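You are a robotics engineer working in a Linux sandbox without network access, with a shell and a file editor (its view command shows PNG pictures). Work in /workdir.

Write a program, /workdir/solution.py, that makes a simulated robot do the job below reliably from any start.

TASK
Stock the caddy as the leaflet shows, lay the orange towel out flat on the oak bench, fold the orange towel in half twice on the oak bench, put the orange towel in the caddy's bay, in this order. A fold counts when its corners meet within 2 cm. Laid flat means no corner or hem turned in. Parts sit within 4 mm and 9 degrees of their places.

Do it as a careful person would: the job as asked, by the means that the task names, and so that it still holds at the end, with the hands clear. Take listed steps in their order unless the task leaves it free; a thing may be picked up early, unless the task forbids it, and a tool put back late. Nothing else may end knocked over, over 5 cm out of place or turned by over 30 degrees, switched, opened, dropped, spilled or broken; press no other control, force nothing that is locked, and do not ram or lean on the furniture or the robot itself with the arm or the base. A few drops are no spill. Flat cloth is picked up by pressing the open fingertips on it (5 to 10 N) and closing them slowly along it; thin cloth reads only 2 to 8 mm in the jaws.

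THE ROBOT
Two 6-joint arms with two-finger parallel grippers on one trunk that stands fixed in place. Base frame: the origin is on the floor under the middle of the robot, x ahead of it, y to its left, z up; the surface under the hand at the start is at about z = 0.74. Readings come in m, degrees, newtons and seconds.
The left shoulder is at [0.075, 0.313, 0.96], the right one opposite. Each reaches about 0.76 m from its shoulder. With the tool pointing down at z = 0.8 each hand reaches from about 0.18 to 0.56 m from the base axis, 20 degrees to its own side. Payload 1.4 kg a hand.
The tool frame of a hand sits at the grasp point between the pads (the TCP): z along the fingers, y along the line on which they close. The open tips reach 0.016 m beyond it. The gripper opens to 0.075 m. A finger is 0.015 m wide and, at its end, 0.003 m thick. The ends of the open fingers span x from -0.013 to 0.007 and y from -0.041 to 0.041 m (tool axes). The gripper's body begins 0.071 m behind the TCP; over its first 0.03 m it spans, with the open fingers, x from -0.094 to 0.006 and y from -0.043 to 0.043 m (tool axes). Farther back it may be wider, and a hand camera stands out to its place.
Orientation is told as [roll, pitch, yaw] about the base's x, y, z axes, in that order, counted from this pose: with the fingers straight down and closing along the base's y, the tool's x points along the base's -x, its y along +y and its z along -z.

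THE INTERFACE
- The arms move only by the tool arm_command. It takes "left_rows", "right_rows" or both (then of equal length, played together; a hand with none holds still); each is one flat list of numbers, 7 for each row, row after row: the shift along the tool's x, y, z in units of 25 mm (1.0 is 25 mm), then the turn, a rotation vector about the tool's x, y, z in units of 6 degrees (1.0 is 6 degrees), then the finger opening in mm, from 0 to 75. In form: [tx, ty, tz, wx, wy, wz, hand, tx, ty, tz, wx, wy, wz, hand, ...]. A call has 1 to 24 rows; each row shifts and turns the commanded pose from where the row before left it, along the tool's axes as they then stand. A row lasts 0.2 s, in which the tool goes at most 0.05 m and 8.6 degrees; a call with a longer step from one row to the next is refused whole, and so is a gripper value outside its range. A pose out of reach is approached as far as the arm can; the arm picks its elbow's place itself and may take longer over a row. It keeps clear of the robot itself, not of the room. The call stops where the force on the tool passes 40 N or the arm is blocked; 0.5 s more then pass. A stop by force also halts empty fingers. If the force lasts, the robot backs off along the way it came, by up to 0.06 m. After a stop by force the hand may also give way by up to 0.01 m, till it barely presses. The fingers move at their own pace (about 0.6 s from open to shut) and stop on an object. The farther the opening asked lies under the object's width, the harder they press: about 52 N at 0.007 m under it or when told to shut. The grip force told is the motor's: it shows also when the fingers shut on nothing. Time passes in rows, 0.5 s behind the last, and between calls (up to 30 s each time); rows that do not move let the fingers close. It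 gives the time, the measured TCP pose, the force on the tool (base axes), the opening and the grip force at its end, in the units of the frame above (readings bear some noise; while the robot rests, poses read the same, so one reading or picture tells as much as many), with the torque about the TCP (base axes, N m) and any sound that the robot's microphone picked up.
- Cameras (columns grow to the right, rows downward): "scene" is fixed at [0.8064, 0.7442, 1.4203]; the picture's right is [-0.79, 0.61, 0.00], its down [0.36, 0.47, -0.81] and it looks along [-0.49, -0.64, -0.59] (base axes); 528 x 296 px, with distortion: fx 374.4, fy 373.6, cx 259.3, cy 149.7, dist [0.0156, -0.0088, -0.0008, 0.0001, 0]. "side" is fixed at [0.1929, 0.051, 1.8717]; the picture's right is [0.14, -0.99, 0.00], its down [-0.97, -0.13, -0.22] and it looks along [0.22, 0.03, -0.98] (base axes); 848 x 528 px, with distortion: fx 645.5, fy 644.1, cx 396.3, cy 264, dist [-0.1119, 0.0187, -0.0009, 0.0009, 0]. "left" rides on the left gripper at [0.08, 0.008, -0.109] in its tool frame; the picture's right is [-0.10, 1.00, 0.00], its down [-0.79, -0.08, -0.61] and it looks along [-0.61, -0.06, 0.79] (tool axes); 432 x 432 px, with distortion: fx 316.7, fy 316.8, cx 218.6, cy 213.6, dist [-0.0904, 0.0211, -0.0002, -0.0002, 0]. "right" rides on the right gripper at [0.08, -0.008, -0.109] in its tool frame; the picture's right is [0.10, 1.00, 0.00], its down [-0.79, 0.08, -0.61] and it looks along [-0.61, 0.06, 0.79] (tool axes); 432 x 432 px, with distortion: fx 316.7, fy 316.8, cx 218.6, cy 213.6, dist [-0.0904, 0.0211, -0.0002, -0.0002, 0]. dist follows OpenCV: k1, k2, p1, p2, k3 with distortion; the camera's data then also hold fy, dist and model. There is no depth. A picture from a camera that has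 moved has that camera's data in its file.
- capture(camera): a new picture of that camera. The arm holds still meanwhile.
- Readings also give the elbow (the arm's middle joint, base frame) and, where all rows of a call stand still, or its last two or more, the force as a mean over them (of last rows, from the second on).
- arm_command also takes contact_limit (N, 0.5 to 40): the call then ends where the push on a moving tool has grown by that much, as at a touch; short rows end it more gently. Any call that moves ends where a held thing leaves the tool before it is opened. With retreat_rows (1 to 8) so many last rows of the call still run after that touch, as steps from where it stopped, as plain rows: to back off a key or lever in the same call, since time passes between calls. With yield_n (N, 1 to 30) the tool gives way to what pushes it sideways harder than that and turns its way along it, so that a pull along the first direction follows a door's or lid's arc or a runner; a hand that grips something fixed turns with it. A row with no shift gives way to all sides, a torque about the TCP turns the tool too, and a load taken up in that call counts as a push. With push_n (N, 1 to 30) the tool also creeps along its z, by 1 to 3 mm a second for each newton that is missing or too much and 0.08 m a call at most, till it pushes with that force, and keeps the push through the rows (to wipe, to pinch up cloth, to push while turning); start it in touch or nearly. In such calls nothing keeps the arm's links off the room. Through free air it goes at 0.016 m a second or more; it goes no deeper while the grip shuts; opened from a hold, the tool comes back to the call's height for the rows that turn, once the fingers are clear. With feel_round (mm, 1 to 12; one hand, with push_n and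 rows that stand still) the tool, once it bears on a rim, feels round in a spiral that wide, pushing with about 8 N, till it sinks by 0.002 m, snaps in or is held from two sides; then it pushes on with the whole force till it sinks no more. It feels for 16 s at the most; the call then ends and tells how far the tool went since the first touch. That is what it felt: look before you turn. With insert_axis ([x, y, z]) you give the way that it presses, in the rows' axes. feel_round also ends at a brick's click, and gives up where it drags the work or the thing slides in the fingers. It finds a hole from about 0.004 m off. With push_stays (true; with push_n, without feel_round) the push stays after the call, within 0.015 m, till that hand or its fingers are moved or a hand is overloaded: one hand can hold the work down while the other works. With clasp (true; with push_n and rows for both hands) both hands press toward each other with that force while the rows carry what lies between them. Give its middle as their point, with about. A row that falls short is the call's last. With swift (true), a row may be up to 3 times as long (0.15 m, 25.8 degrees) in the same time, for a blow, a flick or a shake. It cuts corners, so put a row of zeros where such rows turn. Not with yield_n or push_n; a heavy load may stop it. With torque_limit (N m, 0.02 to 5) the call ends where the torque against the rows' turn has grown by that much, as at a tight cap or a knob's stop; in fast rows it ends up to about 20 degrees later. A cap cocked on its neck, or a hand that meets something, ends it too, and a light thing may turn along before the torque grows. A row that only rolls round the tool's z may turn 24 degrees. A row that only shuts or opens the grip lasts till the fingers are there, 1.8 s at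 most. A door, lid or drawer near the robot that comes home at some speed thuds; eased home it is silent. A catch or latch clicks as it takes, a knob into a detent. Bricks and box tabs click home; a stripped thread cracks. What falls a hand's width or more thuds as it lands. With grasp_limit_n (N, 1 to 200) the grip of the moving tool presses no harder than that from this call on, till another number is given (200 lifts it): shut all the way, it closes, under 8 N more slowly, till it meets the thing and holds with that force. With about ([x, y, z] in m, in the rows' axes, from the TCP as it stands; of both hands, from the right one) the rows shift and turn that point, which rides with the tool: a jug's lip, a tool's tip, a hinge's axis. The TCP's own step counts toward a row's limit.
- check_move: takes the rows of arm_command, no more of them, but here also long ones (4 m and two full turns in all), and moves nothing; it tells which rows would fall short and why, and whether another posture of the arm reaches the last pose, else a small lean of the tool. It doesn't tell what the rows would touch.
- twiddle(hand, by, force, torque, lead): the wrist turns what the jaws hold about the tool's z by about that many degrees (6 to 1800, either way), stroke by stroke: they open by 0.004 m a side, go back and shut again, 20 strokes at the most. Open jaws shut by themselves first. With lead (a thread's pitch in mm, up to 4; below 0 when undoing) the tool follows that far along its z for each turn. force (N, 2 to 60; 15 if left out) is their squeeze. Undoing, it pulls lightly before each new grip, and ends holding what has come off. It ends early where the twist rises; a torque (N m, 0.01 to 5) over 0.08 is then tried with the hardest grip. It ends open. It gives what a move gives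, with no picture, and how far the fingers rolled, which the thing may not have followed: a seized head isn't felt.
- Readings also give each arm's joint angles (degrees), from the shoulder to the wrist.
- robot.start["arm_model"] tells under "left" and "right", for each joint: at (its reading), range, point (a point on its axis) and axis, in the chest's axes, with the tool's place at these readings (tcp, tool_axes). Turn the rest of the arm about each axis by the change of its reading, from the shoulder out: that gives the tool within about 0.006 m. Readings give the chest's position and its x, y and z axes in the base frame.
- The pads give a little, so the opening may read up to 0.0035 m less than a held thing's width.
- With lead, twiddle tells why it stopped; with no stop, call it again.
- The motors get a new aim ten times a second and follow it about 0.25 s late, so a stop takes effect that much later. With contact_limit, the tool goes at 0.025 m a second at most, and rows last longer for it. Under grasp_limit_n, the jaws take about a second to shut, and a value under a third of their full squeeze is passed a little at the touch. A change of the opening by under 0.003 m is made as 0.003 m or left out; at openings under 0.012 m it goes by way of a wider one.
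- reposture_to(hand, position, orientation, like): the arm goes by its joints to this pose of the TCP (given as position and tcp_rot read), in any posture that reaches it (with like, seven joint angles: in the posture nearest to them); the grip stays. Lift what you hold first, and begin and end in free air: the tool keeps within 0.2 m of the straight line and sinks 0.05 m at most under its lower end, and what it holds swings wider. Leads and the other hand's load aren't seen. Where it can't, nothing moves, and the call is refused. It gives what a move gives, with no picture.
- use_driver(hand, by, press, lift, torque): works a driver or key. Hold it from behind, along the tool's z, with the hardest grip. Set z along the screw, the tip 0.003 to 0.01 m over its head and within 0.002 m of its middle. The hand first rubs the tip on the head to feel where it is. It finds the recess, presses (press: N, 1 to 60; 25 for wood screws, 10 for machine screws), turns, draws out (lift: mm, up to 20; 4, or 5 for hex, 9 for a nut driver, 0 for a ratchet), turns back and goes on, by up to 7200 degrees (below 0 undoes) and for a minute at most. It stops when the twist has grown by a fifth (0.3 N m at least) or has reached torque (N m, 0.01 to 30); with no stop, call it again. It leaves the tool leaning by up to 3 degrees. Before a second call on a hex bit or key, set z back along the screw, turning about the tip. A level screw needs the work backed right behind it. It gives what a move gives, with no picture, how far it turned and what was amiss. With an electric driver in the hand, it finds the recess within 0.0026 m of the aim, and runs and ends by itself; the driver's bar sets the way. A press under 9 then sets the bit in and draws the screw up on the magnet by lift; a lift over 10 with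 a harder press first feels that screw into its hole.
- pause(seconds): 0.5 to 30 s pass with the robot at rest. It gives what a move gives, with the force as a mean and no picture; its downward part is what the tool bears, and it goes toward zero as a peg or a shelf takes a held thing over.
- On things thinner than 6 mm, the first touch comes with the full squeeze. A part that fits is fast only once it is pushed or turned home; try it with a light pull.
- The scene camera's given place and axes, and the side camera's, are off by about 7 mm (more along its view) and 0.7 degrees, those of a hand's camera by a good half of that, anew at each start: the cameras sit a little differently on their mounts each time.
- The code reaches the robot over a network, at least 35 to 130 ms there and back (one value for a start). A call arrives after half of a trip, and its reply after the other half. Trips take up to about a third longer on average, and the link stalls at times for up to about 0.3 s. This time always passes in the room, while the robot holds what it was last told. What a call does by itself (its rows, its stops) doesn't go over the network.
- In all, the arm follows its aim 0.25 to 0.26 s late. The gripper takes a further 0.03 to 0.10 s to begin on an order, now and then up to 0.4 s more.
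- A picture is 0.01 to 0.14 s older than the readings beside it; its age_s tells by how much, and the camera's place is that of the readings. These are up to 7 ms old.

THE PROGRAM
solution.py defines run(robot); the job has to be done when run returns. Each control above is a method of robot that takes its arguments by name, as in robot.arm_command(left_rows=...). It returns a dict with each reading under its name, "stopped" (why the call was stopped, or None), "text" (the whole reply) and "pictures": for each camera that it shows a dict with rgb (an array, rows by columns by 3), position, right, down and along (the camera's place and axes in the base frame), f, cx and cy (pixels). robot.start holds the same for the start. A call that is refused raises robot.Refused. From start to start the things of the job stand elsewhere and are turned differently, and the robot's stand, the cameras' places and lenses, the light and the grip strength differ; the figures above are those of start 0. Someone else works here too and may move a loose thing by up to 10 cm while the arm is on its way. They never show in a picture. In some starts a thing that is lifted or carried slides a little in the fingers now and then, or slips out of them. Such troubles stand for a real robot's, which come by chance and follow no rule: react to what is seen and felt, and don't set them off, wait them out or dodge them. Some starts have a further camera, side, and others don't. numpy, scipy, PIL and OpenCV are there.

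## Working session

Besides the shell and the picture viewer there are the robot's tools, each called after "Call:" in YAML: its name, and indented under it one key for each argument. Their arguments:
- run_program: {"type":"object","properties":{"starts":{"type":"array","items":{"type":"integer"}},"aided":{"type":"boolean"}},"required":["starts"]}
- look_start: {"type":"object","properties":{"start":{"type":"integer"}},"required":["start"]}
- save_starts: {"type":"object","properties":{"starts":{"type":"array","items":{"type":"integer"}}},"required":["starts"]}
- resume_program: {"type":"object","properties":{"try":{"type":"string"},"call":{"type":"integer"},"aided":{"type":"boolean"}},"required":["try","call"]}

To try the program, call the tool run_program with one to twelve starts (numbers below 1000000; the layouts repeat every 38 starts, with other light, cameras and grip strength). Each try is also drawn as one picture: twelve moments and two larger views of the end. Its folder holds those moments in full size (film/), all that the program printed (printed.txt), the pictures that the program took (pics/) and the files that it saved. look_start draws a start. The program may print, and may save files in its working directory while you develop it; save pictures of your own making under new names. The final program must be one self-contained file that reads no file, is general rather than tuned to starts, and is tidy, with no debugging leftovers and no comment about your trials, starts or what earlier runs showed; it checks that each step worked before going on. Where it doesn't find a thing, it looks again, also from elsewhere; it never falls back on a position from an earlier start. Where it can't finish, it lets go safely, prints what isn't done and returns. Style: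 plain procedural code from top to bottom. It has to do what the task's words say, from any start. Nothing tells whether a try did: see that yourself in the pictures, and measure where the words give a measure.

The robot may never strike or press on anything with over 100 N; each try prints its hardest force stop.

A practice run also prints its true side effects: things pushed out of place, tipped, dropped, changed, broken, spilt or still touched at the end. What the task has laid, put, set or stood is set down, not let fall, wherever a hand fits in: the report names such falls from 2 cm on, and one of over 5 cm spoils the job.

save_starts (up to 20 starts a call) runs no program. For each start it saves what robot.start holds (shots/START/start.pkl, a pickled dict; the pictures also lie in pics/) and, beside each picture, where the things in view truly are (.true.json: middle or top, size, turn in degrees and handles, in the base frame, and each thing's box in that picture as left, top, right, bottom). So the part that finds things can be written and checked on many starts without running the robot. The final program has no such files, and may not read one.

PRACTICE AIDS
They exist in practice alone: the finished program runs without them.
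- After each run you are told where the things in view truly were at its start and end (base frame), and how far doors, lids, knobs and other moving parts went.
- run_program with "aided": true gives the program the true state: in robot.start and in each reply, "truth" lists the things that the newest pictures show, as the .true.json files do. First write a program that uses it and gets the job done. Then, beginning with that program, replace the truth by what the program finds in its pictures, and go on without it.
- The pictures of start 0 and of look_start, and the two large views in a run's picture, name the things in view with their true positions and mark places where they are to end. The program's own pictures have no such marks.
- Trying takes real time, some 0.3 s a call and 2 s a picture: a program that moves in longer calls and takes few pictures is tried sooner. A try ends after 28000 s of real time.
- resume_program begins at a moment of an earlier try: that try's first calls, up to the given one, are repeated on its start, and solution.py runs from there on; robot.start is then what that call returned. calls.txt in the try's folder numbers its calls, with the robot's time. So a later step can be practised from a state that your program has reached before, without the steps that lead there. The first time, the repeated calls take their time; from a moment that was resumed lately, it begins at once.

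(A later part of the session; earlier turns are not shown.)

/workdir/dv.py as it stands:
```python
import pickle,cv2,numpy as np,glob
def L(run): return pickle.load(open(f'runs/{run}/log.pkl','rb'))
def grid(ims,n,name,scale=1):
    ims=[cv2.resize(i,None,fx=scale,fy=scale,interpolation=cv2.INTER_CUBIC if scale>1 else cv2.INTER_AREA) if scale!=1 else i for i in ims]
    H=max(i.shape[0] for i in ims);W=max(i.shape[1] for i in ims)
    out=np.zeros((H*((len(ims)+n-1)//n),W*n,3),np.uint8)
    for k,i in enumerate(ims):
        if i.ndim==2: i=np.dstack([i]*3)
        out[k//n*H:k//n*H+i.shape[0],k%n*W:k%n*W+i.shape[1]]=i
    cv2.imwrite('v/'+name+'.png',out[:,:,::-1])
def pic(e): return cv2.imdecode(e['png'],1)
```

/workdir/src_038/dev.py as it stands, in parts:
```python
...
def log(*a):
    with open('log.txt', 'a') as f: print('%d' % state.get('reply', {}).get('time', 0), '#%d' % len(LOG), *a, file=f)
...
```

```bash
cd /workdir && cat src/stock.py
```

```text
# ---------------------------------------------------------------- stocking the caddy

# Heights above its foot at which each supply may be gripped, the best first.
GRIP_HEIGHTS = {"yellow": (0.058, 0.066, 0.073), "white": (0.066, 0.076, 0.084), "red": (0.056, 0.064), "blue": (0.072, 0.082),
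                "pink": (0.048, 0.056), "purple": (0.044, 0.054), "green": (0.044, 0.052, 0.058)}
GRIP_WIDTHS = {"yellow": 0.024, "white": 0.032, "red": 0.05, "blue": 0.036, "pink": 0.021, "purple": 0.027, "green": 0.052}
SOFT_GRIP = 25
TILTS = (-20, -10, 0, 10, 20, 30, 40, 50, 56, 61)


def standing(name, foot):
    return {"name": name, "at": np.array(foot, float), "axes": np.eye(3)}


def in_tool(thing, pose):
    return dict(thing, at=(thing["at"] - pose[0]) @ pose[1], axes=pose[1].T @ thing["axes"])


def in_room(held, pose):
    return dict(held, at=pose[0] + pose[1] @ held["at"], axes=pose[1] @ held["axes"])


def open_for(name, spare):
    return min(0.075, 2 * max(r for _, r in ENVELOPES[name]) + spare)


def best_approach(hand, name, foot, tilt, height, spare, strain=0):
    """The best way for the hand to come to, or leave, the supply standing at foot: merit, pose, and the way back."""
    best, opening = (-1e9, None, None), open_for(name, spare)
    for turn in sorted(range(-105, 106, 15), key=abs):
        yaw = bearing(foot - ARM_BASE[hand]) + turn
        pose = foot + UP * height, tool_axes(yaw, tilt)
        reach = within_reach(hand, pose) + strain
        if reach < 0 or 12 + 4 - 0.03 * abs(turn) < best[0]:
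            continue
        gap = clearance(hand, pose, opening, None, (name,))
        for back in (unit(UP - pose[1][:, 2]), UP, -pose[1][:, 2]):
            if 1000 * min(gap, 0.012) + 4 - 0.03 * abs(turn) <= best[0]:
                break
            way_gap = min(clearance(hand, (pose[0] + d * back, pose[1]), opening, None, (name,)) for d in (0.025, 0.05, 0.08))
            way_reach = min(reach, *(within_reach(hand, (pose[0] + way, pose[1])) + strain for way in (0.08 * back, 0.035 * UP)))
            merit = 1000 * min(gap, way_gap, 0.012) + 0.5 * min(way_reach, 8) - 0.03 * abs(turn)
            if way_reach >= 0 and merit > best[0]:
                best = merit, pose, back
    return best


def plan_grip(hand, name, source, target, strain=0):
    """The tilt and height of grip that suit both ends of a carry: merit, and the approaches at both ends."""
    best = -1e9, None, None
    for tilt in TILTS:
        for rank, height in enumerate(GRIP_HEIGHTS[name]):
            body = gripper_balls(round(1000 * GRIP_WIDTHS[name]))[1]
            own_gap = (gap_to_supply(standing(name, np.zeros(3)), UP * height + body[:, :3] @ tool_axes(0, tilt).T) - body[:, 3]).min()
            eye = UP * height + tool_axes(0, tilt) @ state["mount"][hand][0]
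            foot_out_of_sight = tilt - math.degrees(math.atan2(-eye[0] - GRIP_WIDTHS[name] / 2, eye[2] + 0.01)) + 10
            cost = 1.0 * rank + 0.04 * abs(tilt - 15) + 500 * max(0.0, 0.008 - own_gap) + 0.3 * max(0.0, foot_out_of_sight) * (hand == "right")
            if own_gap < 0.002 or 16 - cost < best[0]:
                continue
            there = best_approach(hand, name, target, tilt, height, 0.012, strain)
            here = best_approach(hand, name, source, tilt, height, 0.02, strain) if there[0] - cost > best[0] else there
            if min(here[0], there[0]) - cost > best[0]:
                best = min(here[0], there[0]) - cost, here[1:], there[1:]
                log_plan = (tilt, height, round(here[0], 1), round(there[0], 1), round(own_gap, 4))  #dev
    log('plan', hand, name, round(best[0], 1), log_plan if best[1] else None)  #dev
    return best


def handover_spots(name):
    """Free places on the bench that both hands reach, the best first."""
    points = MAP_POINTS[::5, ::5].reshape(-1, 3)
    room = np.minimum(gaps(points + 0.005 * UP, ("bench", name)), 2 * (points[:, 0] - state["front"]))
    left, right = (np.linalg.norm((points - ARM_BASE[hand])[:, :2], axis=1) for hand in OTHER)
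    merit = np.minimum(room, 0.09) - 0.6 * np.maximum(left - 0.45, 0) - 0.6 * np.maximum(right - 0.42, 0) - np.maximum(0.3 - right, 0) - np.maximum(0.3 - points[:, 0], 0)
    spots = []
    for k in np.argsort(-np.where(room > 0.035, merit, -9))[:200]:
        if room[k] > 0.035 and all(np.linalg.norm(points[k] - other) > 0.07 for other in spots):
            spots.append(points[k])
    return spots[:5]


def see_held(hand, view):
    """Measures how the supply sits in the fingers, where it may have slid down; False if it isn't seen there."""
    held, (p, R) = state["held"][hand], view["tool"]
    expected, best = in_room(held, view["tool"]), None
    log('carried', held["name"], truth_of(expected), 'tool', np.round(np.degrees(rotvec(expected['axes']))[:2]), round(width_now(hand) * 1000, 1))  #dev
    pivot = cross(R[:, 1], expected["at"] - p)
    ways = np.array([[*(0.0007 * R[:, 0]), 0, 0, 0], [*(0.0007 * R[:, 2]), 0, 0, 0], [*(0.0007 * R[:, 1]), 0, 0, 0],
                     [*(0.008 * pivot), *(0.008 * R[:, 1])], [0, 0, 0, *(0.008 * unit(cross(R[:, 1], expected["axes"][:, 2])))]])
    others = list(state["things"].values())
    for drop in np.arange(0, 0.025, 0.004):
        seen = fit_thing(view, dict(expected, at=expected["at"] - drop * expected["axes"][:, 2]), np.vstack([ways, [*(-0.002 * (drop > 0) * UP), 0, 0, 0]]), others, (5, 3, 2.5))
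        merit = seen["match"] - 0.15 * (drop > 0) if seen else 0.0
        if merit > (best[0] if best else 0.3):
            best = merit, seen
    log('held', hand, held["name"], None if best is None else (round(best[1]["match"], 2), np.round((best[1]["at"] - expected["at"]) * 1000, 1)), truth_of(best[1]) if best else '')  #dev
    if best:
        state["held"][hand] = in_tool(dict(held, at=best[1]["at"], axes=best[1]["axes"]), view["tool"])
    return bool(best)


def holding(hand):
    return state["held"][hand] is not None and width_now(hand) > 0.4 * GRIP_WIDTHS[state["held"][hand]["name"]]


def look_closely(hand, name, R):
    """Looks at a supply from the side that the axes R come from. Gives it as seen, or forgets it."""
    known = state["things"][name]
    middle = known["at"] + 0.6 * HEIGHTS[name] * UP
    turn = wrap(bearing(R[:, 1]) - 90 - bearing(middle - ARM_BASE[hand]))
    for way in ((turn, min(20.0, math.degrees(math.asin(-R[2, 0]))), 0.24), (turn / 2, 5, 0.33), (-50 if turn > 0 else 50, 5, 0.3)):
        view = look_at(hand, middle, *way)
        seen = view and spot(view, name)
        log('pick', name, truth_of(seen) if seen else None)  #dev
        if seen:
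            record(view, seen, 0.012)
            update(view)
            return seen
    del state["things"][name]
    return None


def pick(hand, name, approach):
    """Takes the supply up; False if it wasn't where it had been, or wasn't caught."""
    (p, R), back = approach
    was = state["things"][name]["at"]
    state["grip"][hand] = 1000 * open_for(name, 0.02)
    seen = look_closely(hand, name, R)
    if not seen or np.linalg.norm((seen["at"] - was)[:2]) > 0.012:
        return False
    goal = seen["at"] + p - was, R
    if clearance(hand, goal, open_for(name, 0.02), None, (name,)) < 0:
        return False
    travel(hand, (goal[0] + 0.08 * back, R))
    view = look(hand)
    again = spot(view, name)
    if again and np.linalg.norm((again["at"] - seen["at"])[:2]) > 0.012:
        record(view, again)
        return False
    log('again', name, truth_of(again) if again else None)  #dev
    if again and again["whole"] > 0.6 * seen["whole"]:
        seen, goal = again, (again["at"] + p - was, R)
    slide(hand, goal, 0.016)
    settle(hand, goal[0], 0.0025)
    pose = tool_now(hand)
    set_grip([hand], 0.0, grasp_limit_n=SOFT_GRIP if name == "red" else 200)
    held = in_tool(standing(name, seen["at"]), pose)
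    held["at"][1] = 0.0
    if name == "red":
        held["shown to"] = 0.027
    state["held"][hand] = held
    log('gripped', name, width_now(hand))  #dev
    del state["things"][name]
    if holding(hand):
        slide(hand, (tool_now(hand)[0] + 0.03 * UP, R), 0.01)
        if holding(hand):
            see_held(hand, look(hand))
            return True
    state["held"][hand], state["things"][name] = None, standing(name, seen["at"])
    set_grip([hand], open_for(name, 0.02))
    slide(hand, (goal[0] + 0.08 * back, R))
    return False


def carrying_pose(hand, foot, R):
    """The pose near the axes R at which the held supply stands upright with its foot there."""
    held = state["held"][hand]
    axis = R @ held["axes"][:, 2]
    R = rot(unit(cross(axis, UP)) * math.acos(min(1.0, axis[2]))) @ R
    return foot - R @ held["at"], R


def foot_now(hand):
    return in_room(state["held"][hand], tool_now(hand))["at"]


def let_go(hand, back):
    """Opens the fingers round the supply and draws the hand back."""
    thing = in_room(state["held"][hand], tool_now(hand))
    set_grip([hand], min(0.075, width_now(hand) + 0.006))
    set_grip([hand], open_for(thing["name"], 0.012))
    state["held"][hand] = None
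    state["things"][thing["name"]] = upright(thing)
    p, R = tool_now(hand)
    command({hand: straight(hand, (p, R), (p + 0.02 * back, R), 0.007) + straight(hand, (p + 0.02 * back, R), (p + 0.08 * back, R), 0.02)})


def lower(hand, level):
    """Lowers the held supply in small steps till it rests, near that level; False if it meets nothing."""
    owed = 0.0
    while holding(hand) and foot_now(hand)[2] > level - 0.012:
        step = 0.0025 if foot_now(hand)[2] < level + 0.01 else 0.004
        owed = max(0.0, 0.9 * owed + step + nudge(hand, step)[2])
        if owed > (0.0035 if foot_now(hand)[2] < level + 0.009 else 0.009):
            if abs(foot_now(hand)[2] - level) < 0.009:
                state["touches"][hand].append((joints_now(hand), state["held"][hand]["at"], level))
            return holding(hand)
    return False


def set_down(hand, foot, approach):
    """Stands the held supply on the bench."""
    (_, R), back = approach
    name = state["held"][hand]["name"]
    travel(hand, carrying_pose(hand, foot + 0.03 * UP, R))
    if not holding(hand):
        return False
    see_held(hand, look(hand))
    slide(hand, carrying_pose(hand, foot + 0.011 * UP, R), 0.005)
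    lower(hand, foot[2])
    if not holding(hand):
        return False
    log('down', name, np.round((foot_now(hand) - foot) * 1000, 1))  #dev
    let_go(hand, back)
    calibrate(2)
    view = look(hand)
    seen = spot(view, name)
    log('stood', name, truth_of(seen) if seen else None)  #dev
    if seen:
        record(view, seen, 0.0)
    else:
        del state["things"][name]
    return bool(seen)


def steer_in(hand, hole):
    """Steers the held supply's foot down into the hole in small steps; False if it comes to rest on the rim."""
    owed = 0.0
    for count in range(24):
        off = hole - foot_now(hand)
        if off[2] > 0.006 or owed > 0.0045 or not holding(hand):
            break
        aside = np.clip(off * [1, 1, 0], -0.003, 0.003) * (off[2] < 0.001 and owed < 0.003)
        step = 0.0005 if -0.0055 < off[2] < -0.002 and np.linalg.norm(aside) > 0.0009 and count < 12 else 0.0028
        went = nudge(hand, step, aside)
        owed = max(0.0, 0.9 * owed + step + went[2]) * (off[2] > -0.006)
    log('in', np.round((foot_now(hand) - hole) * 1000, 1), count)  #dev
    return holding(hand) and foot_now(hand)[2] < hole[2] - 0.005


def feel_in(hand, hole):
    """Feels round on the rim with the held supply till it sinks into the hole."""
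    play({hand: [STILL + [state["grip"][hand]]]}, push_n=4, feel_round=6, insert_axis=[float(x) for x in -state["aim"][hand][1][2]])
    log('feel', np.round((foot_now(hand) - hole) * 1000, 1), state['reply'][hand + '_contact_force'], state['reply']['stopped'], extra())  #dev
    state["aim"][hand] = read_pose(hand) if state["reply"]["stopped"] else pose_for(hand, bearing_down(hand, state["held"][hand]["at"], 4))
    press(hand, state["held"][hand]["at"], 0.5)
    return holding(hand) and foot_now(hand)[2] < hole[2] - 0.005


def sight_hole(hand, on_rim):
    """Looks at the held supply and its ring; gives where the ring is, or None. A supply that rests on the rim has a known height."""
    view, name = look(hand), state["held"][hand]["name"]
    if not on_rim:
        see_held(hand, view)
    carried = state["things"][name] = in_room(state["held"][hand], view["tool"])
    caddy = spot(view, "caddy")
    del state["things"][name]
    log('hover', name, truth_of(caddy) if caddy else None)  #dev
    if not caddy:
        return None
    record(view, caddy, 0.008)
    hole = hole_of(name, caddy)
    rise = hole[2] - carried["at"][2]
    if on_rim and abs(rise) < 0.005:
        sight = carried["at"] - view["t"]
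        state["held"][hand] = in_tool(dict(carried, at=carried["at"] + sight * rise / min(sight[2], -0.1)), view["tool"])
        log('rim', name, round(rise * 1000, 1), np.round((foot_now(hand) - hole) * 1000, 1), true_miss(name))  #dev
    return hole


def insert(hand, approach):
    """Stands the held supply in its ring."""
    (_, R), back = approach
    name = state["held"][hand]["name"]
    planned = hole_of(name)
    travel(hand, carrying_pose(hand, planned + 0.024 * UP, R))
    hole = sight_hole(hand, False) if holding(hand) else None
    if hole is None and holding(hand):
        view = look_at(hand, planned, 0, 15, 0.33)
        caddy = view and spot(view, "caddy")
        if caddy:
            record(view, caddy, 0.008)
        elif not look_for("caddy"):
            return False
        hole = hole_of(name)
        if np.linalg.norm(hole - planned) < 0.012:
            travel(hand, carrying_pose(hand, hole + 0.024 * UP, R))
    if not holding(hand) or np.linalg.norm(hole - planned) > 0.012:
        return False
    for _ in range(4):
        slide(hand, carrying_pose(hand, hole + 0.012 * UP, R), 0.004)
        if steer_in(hand, hole) or not holding(hand):
            break
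        seen = sight_hole(hand, True)
        hole = hole if seen is None else seen
        if np.linalg.norm((foot_now(hand) - hole)[:2]) < 0.005 and feel_in(hand, hole):
            break
        slide(hand, carrying_pose(hand, hole + 0.022 * UP, R), 0.008)
        seen = sight_hole(hand, False)
        hole = hole if seen is None else seen
    else:
        return False
    lower(hand, CADDY_FLOOR)
    log('floor', name, np.round((foot_now(hand) - hole) * 1000, 1))  #dev
    if not holding(hand):
        return False
    let_go(hand, back)
    state["stocked"].append(name)
    calibrate(2)
    place_stocked()
    return is_stocked(hand, name)


def is_stocked(hand, name):
    """Checks that the supply stands in its ring."""
    for turn in (None, 0, 50):
        view = look(hand) if turn is None else look_at(hand, hole_of(name) + 0.02 * UP, turn, 10, 0.27)
        seen = view and spot(view, name, 0.3, False)
        log('left in', name, true_miss(name), seen and (round(seen['match'], 2), round(seen['whole'], 2), np.round((seen["at"] - hole_of(name)) * 1000, 1)))  #dev
        if seen and np.linalg.norm((seen["at"] - hole_of(name))[:2]) < 0.006:
            return True
    state["stocked"].remove(name)
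    del state["things"][name]
    return False


def look_for(name):
    """Looks for the caddy or a standing supply over the bench."""
    for outlooks in (OUTLOOKS, MORE_OUTLOOKS):
        for hand in OTHER:
            park(OTHER[hand])
            side = np.sign(ARM_BASE[hand][1])
            for x, y, z, yaw, tilt in outlooks:
                travel(hand, (np.array([x, side * y, z]), tool_axes(side * yaw, tilt)))
                view = look(hand)
                seen = spot(view, name, 0.5)
                if seen:
                    log('found', name, truth_of(seen))  #dev
                    record(view, seen)
                    return True
    return False


def approach_holding(hand, foot):
    """The best way to bring the supply to foot, gripped as it is."""
    held = state["held"][hand]
    tilt = math.degrees(math.asin(np.clip(-held["axes"][0, 2], -1, 1)))
    return max((best_approach(hand, held["name"], foot, tilt, -held["at"] @ held["axes"][:, 2], 0.012, strain) for strain in (0, 3)), key=lambda way: way[0])


def put_aside(hand):
    """Stands the held supply on a free place of the bench."""
    name = state["held"][hand]["name"]
    ways = [(approach_holding(hand, place), place) for place in handover_spots(name)]
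    (merit, *approach), place = max(ways, key=lambda way: way[0][0], default=((-1e9,), None))
    return merit > 0 and set_down(hand, place, approach)


def plan_handover(name, at, hole):
    """A place on the bench to which the left hand can bring the supply and from which the right can stock it."""
    best = -3, None, None, None
    for strain in (0, 3, 6):
        for place in handover_spots(name):
            merit, here, there = plan_grip("left", name, at, place, strain)
            if merit > max(0, best[0] + strain / 2):
                merit = min(merit, plan_grip("right", name, place, hole, strain)[0])
            if merit > max(0, best[0] + strain / 2):
                best = merit - strain / 2, place, here, there
            if best[0] > 4:
                return best[1:]
    return best[1:]


def stock(name):
    """Brings one supply into its ring, by way of the bench where the right hand doesn't reach it well."""
    handed_over = False
    for _ in range(8):
        if name not in state["things"] and not look_for(name):
            return False
        at, hole = state["things"][name]["at"], hole_of(name) - 0.022 * UP
        must, merit = handed_over or at[1] < -0.2, -1e9
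        for strain in (0, 4) if must else (0,) * int(np.linalg.norm((at - ARM_BASE["right"])[:2]) < 0.53):
            if merit < 4:
                merit, here, there = plan_grip("right", name, at, hole, strain)
        if merit > (0 if must else 4):
            park("left")
            if pick("right", name, here):
                for _ in range(3):
                    if insert("right", there):
                        return True
                    if not holding("right"):
                        break
                    merit, *there = approach_holding("right", hole_of(name) - 0.022 * UP)
                    if merit < 2:
                        break
        else:
            park("right")
            place, here, there = plan_handover(name, at, hole)
            if place is None:
                return False
            handed_over = pick("left", name, here) and set_down("left", place, there)
        for hand in OTHER:
            if holding(hand):
                log('ASIDE', name, hand)  #dev
                put_aside(hand)
            if holding(hand):
                return False
            if state["held"][hand]:
                log('LOST', name, hand, state['reply']['text'][:300])  #dev
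                state["held"][hand] = None
                set_grip([hand], 0.075)
    return False
```

```bash
cd /workdir && grep -n "STOCK" runs/038_start170/log.txt | cut -c1-150; awk '/STOCK blue/{c=1} c' runs/038_start170/log.txt | cut -c1-260 | head -90; grep -E "^1(089|090|091|092)" runs/038_start154/calls.txt | head; head -3 runs/038_start154/calls.txt
```

```text
97:121 #25 STOCK yellow True miss[  2.6  -2.  -22. ] tilt 0
163:189 #35 STOCK white True miss[  2.9  -0.9 -22. ] tilt 0
232:263 #45 STOCK red True miss[  2.3  -2.  -22. ] tilt 0
299:330 #55 STOCK blue True miss[  1.9  -1.8 -22. ] tilt 0
330 #55 STOCK blue True miss[  1.9  -1.8 -22. ] tilt 0
330 #55 travel r 0.03 0.009 [0.016 0.075]
333 #55 move r 10  [ 0.2891 -0.389   0.9678] [-0.9  1.  -2.2] 47.7  
333 #55 plan left pink 15.0 (40, 0.048, 16.0, 16.0, 0.0106)
333 #55 plan right pink 13.0 (10, 0.056, 16.0, 14.2, 0.0089)
333 #55 travel l 0.0 0.035 [0.075 0.057]
337 #55 move l 8  [0.3682 0.3239 0.9123] [ 1.1 -1.6  0.9] 42.0  
337 #56 pick pink m0.82 n47 err[ 0.4 -0.  -0.2] tilt 0
337 #56 travel l 0.0 0.003 [0.057 0.015]
339 #56 move l 8  [0.3933 0.3214 0.8674] [0.2 0.2 0.4] 42.0  
339 #57 again pink m0.90 n38 err[0.3 0.8 0.2] tilt 0
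341 #57 move l 6  [0.4197 0.3238 0.7888] [-0.6 -0.1 -3.4] 42.0  
342 #57 gripped pink 0.0195
343 #57 move l 5  [0.4208 0.3238 0.8218] [ 0.7 -0.1  3.2] 19.5  
343 #58 carried pink err[0.  0.8 0.4] tilt 1 tool [-0. -1.] 19.5
343 #58 held left pink (0.57, array([-0.3,  0.3, -0.1])) m0.57 n17 err[-0.2  0.9  0.3] tilt 1
343 #58 travel l 0.06 0.008 [0.024 0.03 ]
350 #58 move l 26  [ 0.2967 -0.077   0.8087] [-2.9  2.9 -6. ] 19.5  
350 #59 carried pink err[0.6 1.7 1.5] tilt 1 tool [1. 0.] 19.5
350 #59 held left pink (0.69, array([-0.7,  0.2,  0.1])) m0.69 n23 err[-0.1  1.8  1.6] tilt 1
352 #59 move l 4  [ 0.3002 -0.0795  0.7957] [-0.1  0.4  0.2] 19.5  
353 #59 nudge l [ 0.9  0.3 -3.6] [ 0.1 -0.4  1. ] 
353 #59 nudge l [ 0.1 -0.  -2.8] [-0.3 -0.9  1.6] 
354 #59 nudge l [ 0.3 -0.5 -1.9] [-0.4 -1.1  1.8] 
355 #59 nudge l [ 0.5 -0.7 -2. ] [-0.7  0.7  1.3] 
356 #59 nudge l [ 0.7 -1.2 -0.2] [-0.3  0.1  2.9] 
357 #59 nudge l [ 1.4 -2.   0.1] [ 0.  -0.1  2.8] 
357 #59 down pink [ 4.2 -4.6  0.7]
361 #59 move l 7  [ 0.2928 -0.0621  0.8635] [ 3.1 -1.9  3.8] 33.4  
361 #60 stood pink m0.87 n45 err[0.6 0.7 0.5] tilt 0
361 #60 plan right pink 13.0 (10, 0.056, 16.0, 14.2, 0.0089)
361 #60 travel l 0.0 0.011 [0.011 0.075]
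366 #60 move l 16  [0.2887 0.3912 0.9713] [-1.3  1.2  1.3] 33.4  
366 #60 travel r 0.0 0.028 [0.076 0.05 ]
369 #60 move r 12  [ 0.2881 -0.1036  0.9096] [-2.1  1.7 -1.5] 41.7  
369 #61 pick pink m0.80 n49 err[ 0.9 -0.5 -0.1] tilt 0
369 #61 travel r 0.0 0.003 [0.049 0.015]
370 #61 move r 4  [ 0.3009 -0.0945  0.8755] [ 1.3 -2.4 -0.1] 41.7  
370 #62 again pink m0.79 n45 err[ 0.8  0.4 -0.1] tilt 0
372 #62 move r 7  [ 0.305  -0.085   0.7966] [0.1 1.6 0.7] 41.7  
373 #62 gripped pink 0.0196
375 #62 move r 5  [ 0.306  -0.084   0.8286] [1.4 1.4 2.9] 19.6  
375 #63 carried pink err[ 0.2 -0.5  0.2] tilt 0 tool [ 0. -1.] 19.6
375 #63 held right pink (0.53, array([-0.1, -0.1, -0.2])) m0.53 n18 err[ 0.1 -0.6  0.1] tilt 0
375 #63 travel r 0.09 0.003 [0.032 0.024]
381 #63 move r 25  [ 0.5591 -0.276   0.8461] [-1.5 -2.8 -2.7] 19.6  
381 #64 carried pink err[ 1.3 -1.3 -1.7] tilt 0 tool [-0. -0.] 19.6
381 #64 held right pink (0.43, array([-0.9, -0.2,  0. ])) m0.43 n15 err[ 0.5 -1.6 -1.7] tilt 0
381 #64 hover pink m0.93 n127 err[ 2.4 -2.7  0.7] tilt 0
383 #64 move r 4  [ 0.5606 -0.2694  0.8334] [-1.2  3.  -4.3] 19.6  
384 #64 nudge r [ 0.5  0.1 -1. ] [-1.4 -0.2  0.6] 
385 #64 nudge r [ 2.  -0.9 -1.5] [ 1.  -0.2  1. ] 
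386 #64 nudge r [-2.9 -2.3 -3.8] [-4.3  0.  -0.6] 
387 #64 nudge r [ 3.1 -0.3 -2.5] [0.1 0.1 0.6] 
388 #64 nudge r [ 1.1  0.1 -0.1] [1.1 0.6 0.7] 
389 #64 nudge r [ 1.   0.1 -1.3] [1.8 1.  2.8] 
390 #64 nudge r [-0.   0.  -0.2] [2.1 0.3 3.5] 
390 #64 in [ 3.9 -0.1 -2.9] 7
390 #65 hover pink m0.83 n94 err[ 2.3 -2.9  0.4] tilt 0
390 #65 rim pink 2.7 [3.  1.6 0.1] miss[ 5.3 -0.5 -0. ] tilt 1
407 #65 feel [ 1.6  3.1 -1.3] [-0.7, 0.4, 5.1] None the right tool went since the first touch: [-0.004, -0.002, -0.0005]
408 #65 nudge r [-3.4 -0.3  1. ] [-1.  -0.8 -0.1] 
409 #65 move r 4  [ 0.5602 -0.2746  0.8473] [-2.6 -0.5  2.6] 19.6  
409 #66 carried pink err[-0.7  0.6  1.5] tilt 0 tool [-1.  0.] 19.6
409 #66 held right pink (0.5, array([-0.1,  0.1,  0.3])) m0.50 n17 err[-0.5  0.8  1.8] tilt 0
409 #66 hover pink m0.93 n125 err[ 2.3 -2.2  1. ] tilt 0
411 #66 move r 5  [ 0.5627 -0.2724  0.8383] [0.3 1.1 3.3] 19.6  
412 #66 nudge r [-0.1 -0.  -5.3] [ 4.2  0.8 -0.5] 
413 #66 nudge r [-0.8 -0.1 -3.5] [ 3.8 -0.3 -0.3] 
414 #66 nudge r [ 2.1  0.1 -0.5] [3.8 1.  1.8] 
415 #66 nudge r [-4.4 -0.1 -6.5] [-1.1 -1.1 -0.3] 
416 #66 nudge r [ 2.9 -0.1 -0. ] [ 0.4 -0.7 -0.1] 
417 #66 nudge r [-0.5 -0.  -0.6] [ 3.1  0.4 -0.4] 
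417 #66 in [-0.5  0.6 -1.1] 6
417 #67 hover pink m0.82 n99 err[ 2.7 -2.3  1.3] tilt 0
417 #67 rim pink 1.3 [-1.4  1.4 -0.3] miss[ 2.3 -1.5 -2. ] tilt 0
436 #67 feel [ -1.4   3.4 -22.1] [-9.3, -2.0, 5.2] None the right tool went since the first touch: [0.0013, 0.0021, 0.0001]
437 #67 nudge r [0.3 0.1 1.9] [ 0.  -1.2  2.8] 
438 #67 nudge r [-0.1 -0.  -0.5] [-0.9 -1.3  3.3] 
439 #67 nudge r [ 0.2  0.  -0.2] [ 0.4 -1.9  3.8] 
439 #67 floor pink [ -0.7   3.5 -20.9]
446 #67 move r 8  [ 0.5795 -0.2534  0.8852] [14.6  3.2  5.5] 33.9  heard: thud
446 #68 left in pink miss[122.3  21.5 -71. ] tilt 89 None
446 #68 travel r 0.0 0.005 [0.012 0.055]
449 #68 move r 12  [ 0.5198 -0.2777  0.9184] [-1.3  2.3 -1.2] 33.9  
449 #69 left in pink miss[113.3  22.5 -71. ] tilt 90 None
449 #69 travel r 0.0 0.024 [0.055 0.055]
452 #69 move r 10  [ 0.543  -0.3061  0.9207] [1.5 0.8 1.1] 33.9  
452 #70 left in pink miss[113.3  22.5 -71. ] tilt 90 None
452 #70 travel r 0.0 0.027 [0.084 0.075]
1089 1614.7 s capture
1090 1621.4 s arm_command
1091 1621.5 s capture
1092 1621.6 s capture
1 2.2 s arm_command
2 2.3 s capture
3 2.4 s capture
```

```bash
cd /workdir && cat > t63.py <<'EOF'
# per-layer offsets through fold 2 and the stows; a: along the fold-2 way (to the right), l: toward the robot negative
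import sys,re,glob,json,numpy as np
run=sys.argv[1]
def nums(s): return np.array([float(x) for x in re.findall(r'-?\d+\.?\d*(?:e-?\d+)?',s)])
def C(l): return np.array(json.loads(re.search(r'\[\[.*?\]\]',l).group(0)))
for f in sorted(glob.glob('runs/%s_start*/log.txt'%run), key=lambda s:int(re.search(r'start(\d+)',s).group(1))):
    s=int(re.search(r'start(\d+)',f).group(1)); order=None; on=False
    if len(sys.argv)>2 and str(s) not in sys.argv[2:]: continue
    for l in open(f):
        w=l.split()
        if len(w)<3 or not w[0].isdigit(): continue
        if w[2]=='fold2':
            c0=last; o=np.argsort(c0[:,1]); R,Lf=o[:2],o[2:]
            L1,L2=R[np.argsort(c0[R,2])]; L4,L3=Lf[np.argsort(c0[Lf,2])]; order=[L1,L2,L3,L4]
            way=(c0[R].mean(0)-c0[Lf].mean(0))*[1,1,0]; way/=np.linalg.norm(way); on=True; lat=np.array([-way[1],way[0],0])
            print('\n%d'%s,'strip R a%d l%d  L a%d l%d'%((c0[L2]-c0[L1])@way,(c0[L2]-c0[L1])@lat,(c0[L3]-c0[L4])@way,(c0[L3]-c0[L4])@lat),end=' ')
        elif w[2]=='TEST' and on: print('\n    ',' '.join(w[3:]),end=' ')
        elif w[2] in('unfold','fold1','open'): on=False
        elif w[2]=='closed' and on: v=nums(' '.join(w[4:])); print('w%.1f'%(v[9]*1000),end=' ')
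        elif w[2]=='TOWEL':
            last=C(l)
            if on and w[3] in('seen','end','down','3pinched','3down'):
                c=last[order]-last[order[1]]
                if np.abs(c).max()<100: print('\n         ',w[3],'a',(c@way).round().astype(int).tolist(),'l',(c@lat).round().astype(int).tolist(),'z',(last[order,2]-740).tolist(),end=' ')
        elif w[2]=='ROUND': on=False
print()
EOF
python t63.py 038; grep -h "out of reach" runs/03[4-8]_start*/log.txt | grep -o "out of reach[^|]*" | sed -E 's/[0-9]+\.?[0-9]*/N/g' | sort | uniq -c | sort -rn | head
```

```text
152 strip R a7 l-15  L a19 l-8 w6.5 
          down a [-7, 0, -11, -84] l [16, 0, -5, 63] z [3, 33, 50, 60] 
          seen a [-3, 0, -3, -12] l [18, 0, -9, -1] z [3, 33, 39, 34] 
     shove 
          seen a [-14, 0, -5, -23] l [20, 0, -10, -1] z [3, 3, 14, 17] 
     bench A w12.7 
          3pinched a [-14, 0, -5, -23] l [19, 0, -11, -1] z [3, 3, 14, 17] 
          3down a [-16, 0, 6, -25] l [31, 0, -6, -9] z [3, 3, 9, 13] 
          seen a [-16, 0, 6, -25] l [31, 0, -5, -7] z [3, 3, 9, 14] 
     bench B w13.6 
          3pinched a [-16, 0, 5, -33] l [31, 0, -6, -4] z [3, 3, 8, 15] 
          3down a [-18, 0, 4, -39] l [28, 0, -8, -10] z [3, 3, 8, 13] 
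          seen a [-18, 0, 3, -37] l [28, 0, -9, -7] z [3, 3, 8, 14] 
     bench C w8.1 
          3pinched a [-16, 0, 11, -12] l [20, 0, -8, 11] z [14, 10, 33, 22] 
          3down a [-16, 0, 12, -12] l [20, 0, -8, 10] z [8, 3, 27, 16] 
          seen a [-22, 0, 8, -27] l [19, 0, -12, -6] z [8, 3, 23, 16] 
153 strip R a3 l0  L a15 l-1 w9.8 
153 strip R a-2 l1  L a2 l4 
153 strip R a-2 l1  L a2 l4 
153 strip R a-2 l1  L a2 l4 
154 strip R a1 l1  L a14 l4 w9.7 
154 strip R a3 l0  L a16 l-2 w8.8 
155 strip R a2 l3  L a16 l-2 w7.0 
155 strip R a1 l11  L a19 l1 w8.7 
160 strip R a4 l11  L a18 l3 w4.7 
161 strip R a-7 l6  L a16 l6 w12.2 
161 strip R a1 l0  L a-18 l34 w8.4 
165 strip R a1 l0  L a8 l0 w8.4 
165 strip R a1 l1  L a0 l0 
165 strip R a1 l1  L a0 l0 
165 strip R a1 l1  L a0 l0 
165 strip R a0 l-4  L a10 l3 w8.4 
165 strip R a-4 l-3  L a-19 l3 
165 strip R a-4 l-3  L a-19 l3 
165 strip R a-4 l-3  L a-19 l3 
168 strip R a1 l1  L a14 l8 w12.2 
168 strip R a1 l2  L a0 l5 
168 strip R a1 l2  L a0 l5 
168 strip R a1 l2  L a0 l5 
172 strip R a4 l2  L a14 l4 w6.6 
172 strip R a4 l3  L a2 l13 w9.0 
          down a [-1, 0, -45, -61] l [-1, 0, 7, -3] z [-9, 6, 43, 44] 
          seen a [0, 0, 7, -9] l [-1, 0, 4, -11] z [-8, 5, 15, 17] 
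     real A w14.4 
          3pinched a [1, 0, 7, -12] l [-4, 0, 5, -6] z [2, 8, 16, 23] 
          3down a [-6, 0, 6, -14] l [2, 0, -5, -13] z [9, 15, 22, 26] 
          end a [-6, 0, 6, -15] l [1, 0, -6, -12] z [9, 15, 22, 26] 
174 strip R a-3 l1  L a13 l-3 w7.6 
174 strip R a0 l0  L a9 l4 w7.6 
          down a [-4, 0, -46, -81] l [-2, 0, -1, -8] z [3, 13, 58, 35] 
          seen a [-5, 0, 16, 0] l [-2, 0, -9, -15] z [3, 8, 11, 18] 
     bench C w9.6 
          3pinched a [-1, 0, 13, 1] l [2, 0, -8, -6] z [8, 14, 36, 36] 
          3down a [-1, 0, 13, 3] l [2, 0, -9, -8] z [7, 13, 34, 34] 
          seen a [-7, 0, 20, 7] l [-4, 0, -13, -14] z [3, 16, 26, 28] 
     bench A w11.6 
          3pinched a [-12, 0, 23, 3] l [-11, 0, -6, -16] z [3, 3, 3, 7] 
          3down a [-15, 0, 9, -16] l [14, 0, -20, -34] z [3, 3, 3, 3] 
          seen a [-17, 0, 8, -19] l [13, 0, -22, -42] z [3, 3, 3, 1] 
176 strip R a11 l0  L a19 l-5 w4.9 
          seen a [-10, 0, 3, -3] l [0, 0, 0, 8] z [3, 8, 13, 31] 
     bench A w16.0 
          3pinched a [-11, 0, 2, -5] l [0, 0, -1, 6] z [3, 8, 13, 32] 
          3down a [-6, 0, -1, -10] l [-2, 0, -12, -5] z [3, 8, 11, 29] 
          seen a [-6, 0, -1, -10] l [-2, 0, -12, -6] z [3, 7, 11, 29] 
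     bench B w15.6 
          3pinched a [-8, 0, -1, -12] l [-3, 0, -11, -6] z [3, 7, 11, 29] 
          3down a [-5, 0, 4, -12] l [-7, 0, -13, -13] z [3, 8, 12, 29] 
          seen a [-5, 0, 4, -11] l [-6, 0, -13, -12] z [3, 8, 12, 29] 
     bench C w7.6 
          3pinched a [0, 0, 8, -1] l [-4, 0, -10, -5] z [19, 13, 40, 36] 
          3down a [0, 0, 9, -1] l [-4, 0, -11, -6] z [14, 8, 34, 30] 
          seen a [-4, 0, 6, -15] l [-6, 0, -16, -19] z [12, 13, 34, 29] 
     71 out of reach, approached as far as the arm can: row N (row N: the arm would meet the robot's body; short by N m and N degrees) 
     67 out of reach, approached as far as the arm can: row N (row N: the arm would meet the robot's body; short by N m and N degrees)
     33 out of reach, approached as far as the arm can: row N (row N: the arm would meet the other arm; short by N m and N degrees)
     27 out of reach, approached as far as the arm can: row N (row N: joint N at its end (N is at the shoulder); short by N m and N degrees) 
     26 out of reach, approached as far as the arm can: row N (row N: the arm would meet the other arm; short by N m and N degrees) 
     13 out of reach, approached as far as the arm can: row N (row N: joint N at its end (N is at the shoulder); short by N m and N degrees)
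      6 out of reach, approached as far as the arm can: row N (row N: the arm can't take that pose from this posture; short by N m and N degrees)
```

```bash
cd /workdir && cat t23.py; cat t64.py; cat lib2.py; grep -E "TEST|CLOSE|unfold|fold2|TOWEL|closed|THICK" runs/038_start176/log.txt | awk '$1>1320' | cut -c1-200
```

```text
from dv import *
import sys
# run:k for hand views, run:tag:cam for snaps
ims=[]
for a in sys.argv[3:]:
    p=a.split(':'); D=L(p[0])
    if len(p)==2: im=pic(D['log'][int(p[1])])
    else:
        im=cv2.imdecode([s for s in D['snaps'] if s[0]==p[1] and s[1]==p[2]][int(p[3]) if len(p)>3 else 0][2],1)
        if p[2]=='side': im=im[60:492,210:642]
        else: im=cv2.resize(im[20:296,110:386],(432,432),interpolation=cv2.INTER_CUBIC)
    ims.append(im)
grid(ims,int(sys.argv[1]),'a',float(sys.argv[2]))
# crops round the loose corner in the views after fold 2, true corners marked
from lib2 import *
import sys,re
ims=[]
for s in sys.argv[1:]:
    log_=load(s)
    ks=[int(l.split()[1][1:]) for l in open(f'runs/{s}/log.txt') if 'MARK fold2' in l]
    k=ks[0]
    for e in log_[k-4:k+1]:
        v=vw(e); T=tr(log_[k-1],'towel') ; C=np.array(T['own_corners'])
        c=project(v,C.mean(0)); d=np.linalg.norm(v['t']-C.mean(0)); half=int(0.05/d*316); z=300/(2*half)
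        M=np.array([[z,0,150-z*c[0]],[0,z,150-z*c[1]]])
        im=cv2.warpAffine(v['rgb'],M,(300,300),flags=cv2.INTER_CUBIC)
        for p,col in zip(project(v,C[np.argsort(C[:,2])]),((0,0,255),(0,255,255),(0,255,0),(255,255,255))):
            cv2.circle(im,tuple((M@[*p,1]).round().astype(int).tolist()),2,col,-1)
        ims.append(im)
grid(ims,5,'a')
import pickle
src=''.join(open(f).read() for f in ('src/kin.py','src/cam.py','src/see.py','prof.py','src/see2.py','src/cal.py','src/bench.py','src/move.py','src/survey.py','src/stock.py'))
import os
if os.path.exists('src/towel.py'): src+=open('src/towel.py').read()
open('/tmp/all.py','w').write(src)
exec(compile(src,'/tmp/all.py','exec'))
from dv import *
NM=dict(blue='blue screen spray',red='red air blower',white='white swab tube',yellow='yellow key brush',green='green gel tub',purple='purple lube bottle',pink='pink keycap puller',caddy='grey cleaning caddy',towel='orange towel',tray='beige supplies tray')
np.set_printoptions(suppress=True,linewidth=200,legacy='1.25')
def log(*a): pass
def truth_of(t): return ''
def load(run):
    D=L(run); state.clear(); state.update(D['state']); return D['log']
def vw(e):
    v=dict(e,rgb=pic(e)); balance(v,state['gains'][e['hand']]); state['unknowns']=dict(e['unknowns']); state['things']=dict(e['things']); place_view(v); return v
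def tr(e,n): return next((t for t in e['truth'] or [] if t['name']==NM[n]),None)
def draw(v,things,z=2):
    im=cv2.resize(np.clip(v['colour']*(0.6+0.4*v['clear'][...,None]),0,255).astype(np.uint8),None,fx=z,fy=z,interpolation=cv2.INTER_CUBIC)
    for t in things:
        own=(ring_edges() if t['name']=='caddy' else supply_edges(t,v['t']))[0]
        for o,c in ((own,(255,0,255)),(t.get('edges',[own[:0]])[0],(0,255,0))):
            for q in project(v,t['at']+o@t['axes'].T): cv2.circle(im,(int((q[0]+.5)*z*4-2),int((q[1]+.5)*z*4-2)),3,c,-1,cv2.LINE_AA,2)
    return im
1323 #149 CLOSE left 1 0 -22 [[0.274, -0.1235], [0.4224, -0.0979], [0.3929, 0.2141], [0.2402, 0.1986]]
1330 #150 CLOSE right 1 0 -22 [[0.274, -0.1235], [0.4224, -0.0979], [0.3929, 0.2141], [0.2402, 0.1986]]
1331 #150 fold2 0.054 [(-3.1, 'left', array([ 0.284,  0.183,  0.744,  5.7  ,  0.   , -7.958])), (0.5, 'right', array([ 0.324,  0.189,  0.744, 17.7  , 30.   , -7.958]))]
1355 #151 closed right [  5.3 -17.3   5.1   1.1   0.2   1.8] [-0.6, 3.8, 4.3] 0.0049 scoop 0 
1357 #151 TOWEL 2pinched [[276, -83, 744], [277, -93, 748], [264, 190, 791], [301, 222, 749]] 0.47 0.811 
1362 #152 TOWEL over [[276, -84, 744], [277, -94, 748], [278, -55, 839], [313, 17, 809]] 0.27 0.842 
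1365 #153 TOWEL low [[276, -84, 744], [278, -94, 748], [282, -57, 815], [311, 10, 772]] 0.27 0.816 
1373 #154 TOWEL down [[276, -84, 744], [278, -94, 748], [280, -63, 800], [314, 8, 765]] 0.27 0.8 
1375 #154 TOWEL opened [[276, -84, 743], [277, -94, 748], [277, -97, 753], [285, -90, 771]] 0.27 0.78 
1400 #158 TOWEL seen [[276, -84, 743], [277, -94, 748], [277, -97, 753], [285, -90, 771]] 0.27 0.78 
1401 #158 MARK fold2 1401.2
1405 #159 CLOSE right 0 0 -22 [[0.277, -0.1029], [0.4234, -0.0781], [0.416, 0.0772], [0.263, 0.0666]]
1409 #160 CLOSE right 0 45 22 [[0.277, -0.1029], [0.4234, -0.0781], [0.416, 0.0772], [0.263, 0.0666]]
1409 #160 TEST bench A
1432 #161 closed right [-14.1  -0.6   1.2   1.7   1.4   8.2] [4.3, 0.8, 10.5] 0.016 scoop 24 
1432 #161 TOWEL scooped [[292, -74, 743], [294, -85, 748], [292, -87, 753], [303, -80, 771]] 0.2 0.79 
1434 #162 TOWEL 3pinched [[288, -73, 743], [289, -84, 748], [288, -86, 753], [294, -78, 772]] 0.2 0.797 
1437 #162 TOWEL 3up [[341, -56, 795], [338, -63, 805], [331, -65, 807], [309, -62, 823]] 0.13 0.957 
1446 #163 TOWEL 3down [[273, -68, 743], [276, -74, 748], [264, -74, 751], [270, -65, 769]] 0.2 0.806 
1448 #164 TOWEL opened [[276, -70, 743], [279, -76, 747], [267, -76, 751], [272, -67, 769]] 0.24 0.794 
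1473 #168 TOWEL seen [[276, -70, 743], [279, -76, 747], [267, -76, 751], [272, -67, 769]] 0.24 0.794 
1478 #169 CLOSE right 0 0 -22 [[0.2692, -0.0816], [0.4217, -0.0873], [0.4235, 0.061], [0.2851, 0.0817]]
1481 #170 CLOSE right 0 45 22 [[0.2692, -0.0816], [0.4217, -0.0873], [0.4235, 0.061], [0.2851, 0.0817]]
1481 #170 TEST bench B
1500 #171 closed right [-27.4   0.3   1.8  -0.5  -0.1  -1.9] [3.4, 0.3, 10.9] 0.0156 scoop 0 
1502 #171 TOWEL 3pinched [[277, -71, 743], [281, -79, 747], [270, -79, 751], [274, -68, 769]] 0.2 0.81 
1505 #171 TOWEL 3up [[339, -65, 806], [335, -69, 821], [329, -70, 821], [295, -65, 836]] 0.12 0.965 
1513 #172 TOWEL 3down [[276, -63, 743], [283, -67, 748], [270, -72, 752], [269, -56, 769]] 0.2 0.814 
1516 #173 TOWEL opened [[279, -64, 743], [285, -68, 748], [272, -73, 752], [272, -58, 769]] 0.26 0.789 
1541 #177 TOWEL seen [[279, -64, 743], [285, -68, 748], [272, -73, 752], [272, -58, 769]] 0.26 0.789 
1541 #177 TEST bench C
1568 #178 closed right [-2.2 -0.3 -0.4  1.2 -0.   0.1] [-0.2, -1.5, 10.4] 0.0076 scoop 0 
1569 #178 TOWEL 3pinched [[281, -63, 759], [285, -63, 753], [276, -72, 780], [280, -63, 776]] 0.24 0.791 
1575 #179 TOWEL 3up [[408, 41, 986], [412, 42, 980], [399, 29, 1004], [404, 39, 1002]] 0.15 1.023 
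1583 #180 TOWEL 3down [[287, -60, 754], [291, -60, 748], [281, -70, 774], [285, -60, 770]] 0.23 0.786 
1592 #181 TOWEL opened [[289, -65, 752], [295, -68, 753], [280, -76, 774], [274, -55, 769]] 0.25 0.781 
1615 #185 TOWEL seen [[289, -65, 752], [295, -68, 753], [280, -76, 774], [274, -55, 769]] 0.25 0.781 
1619 #186 CLOSE right 0 0 -22 [[0.2896, -0.0676], [0.4126, -0.0749], [0.4729, 0.0739], [0.2997, 0.0809]]
1622 #187 CLOSE right 0 45 22 [[0.2896, -0.0676], [0.4126, -0.0749], [0.4729, 0.0739], [0.2997, 0.0809]]
1622 #187 unfold [(5.4, 'left', array([  0.356,  -0.043,   0.749, -13.314,  24.   ,   8.185])), (-14.5, 'right', array([  0.356,  -0.043,   0.749, -13.314,  24.   ,   8.185]))]
1656 #188 closed left [ 3.4 16.1  3.7 -1.9 -0.5 -1.7] [-2.4, -2.0, 10.4] 0.0087 scoop 0 
1657 #188 TOWEL upinched [[298, -57, 756], [315, -56, 749], [314, -68, 782], [295, -31, 800]] 0.22 0.8 
1666 #188 TOWEL opened [[335, 187, 768], [356, 166, 786], [359, 194, 793], [358, 240, 746]] 0.21 0.808 
1688 #192 TOWEL seen [[331, 186, 759], [351, 207, 755], [356, 233, 749], [347, 240, 743]] 0.25 0.789 
1688 #192 unfold [(-0.4, 'left', array([  0.371,   0.101,   0.749, -11.255,  12.   ,   7.639])), (-93.0, 'right', array([  0.371,   0.101,   0.749, -11.255,  12.   ,   7.639]))]
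1712 #193 closed left [ 4.5 12.4 10.8  0.5  2.5 -1.6] [0.8, -1.9, 14.3] 0.0125 scoop 0 
1713 #193 THICK
1715 #193 TOWEL opened [[332, 168, 761], [346, 201, 755], [344, 224, 749], [339, 231, 743]] 0.24 0.789 
1733 #197 TOWEL seen [[331, 168, 760], [346, 201, 755], [344, 224, 749], [339, 231, 743]] 0.24 0.789 
1733 #197 unfold [(-0.4, 'left', array([ 0.374,  0.098,  0.749, -7.897, 12.   ,  7.162])), (-93.0, 'right', array([ 0.374,  0.098,  0.749, -7.897, 12.   ,  7.162]))]
1756 #198 closed left [ 1.5 19.1  4.6 -0.7  1.3 -2.8] [-0.8, -3.3, 12.2] 0.0148 scoop 0 
1758 #198 THICK
1760 #198 TOWEL opened [[336, 176, 760], [348, 206, 756], [343, 226, 749], [338, 232, 743]] 0.24 0.791 
    cloth = see_layers(2 if unfold(cloth, misses) else 4)
```

```bash
cd /workdir && r=038_start176; python t23.py 5 0.85 $r:2pinched:scene $r:down:scene:1 $r:opened:scene:9 $r:157 $r:158 $r:159 $r:scooped:scene $r:3up:scene $r:3down:scene $r:168 $r:3up:scene:2 $r:3down:scene:2 $r:185 $r:upinched:scene $r:190
```

```text
(no output)
```

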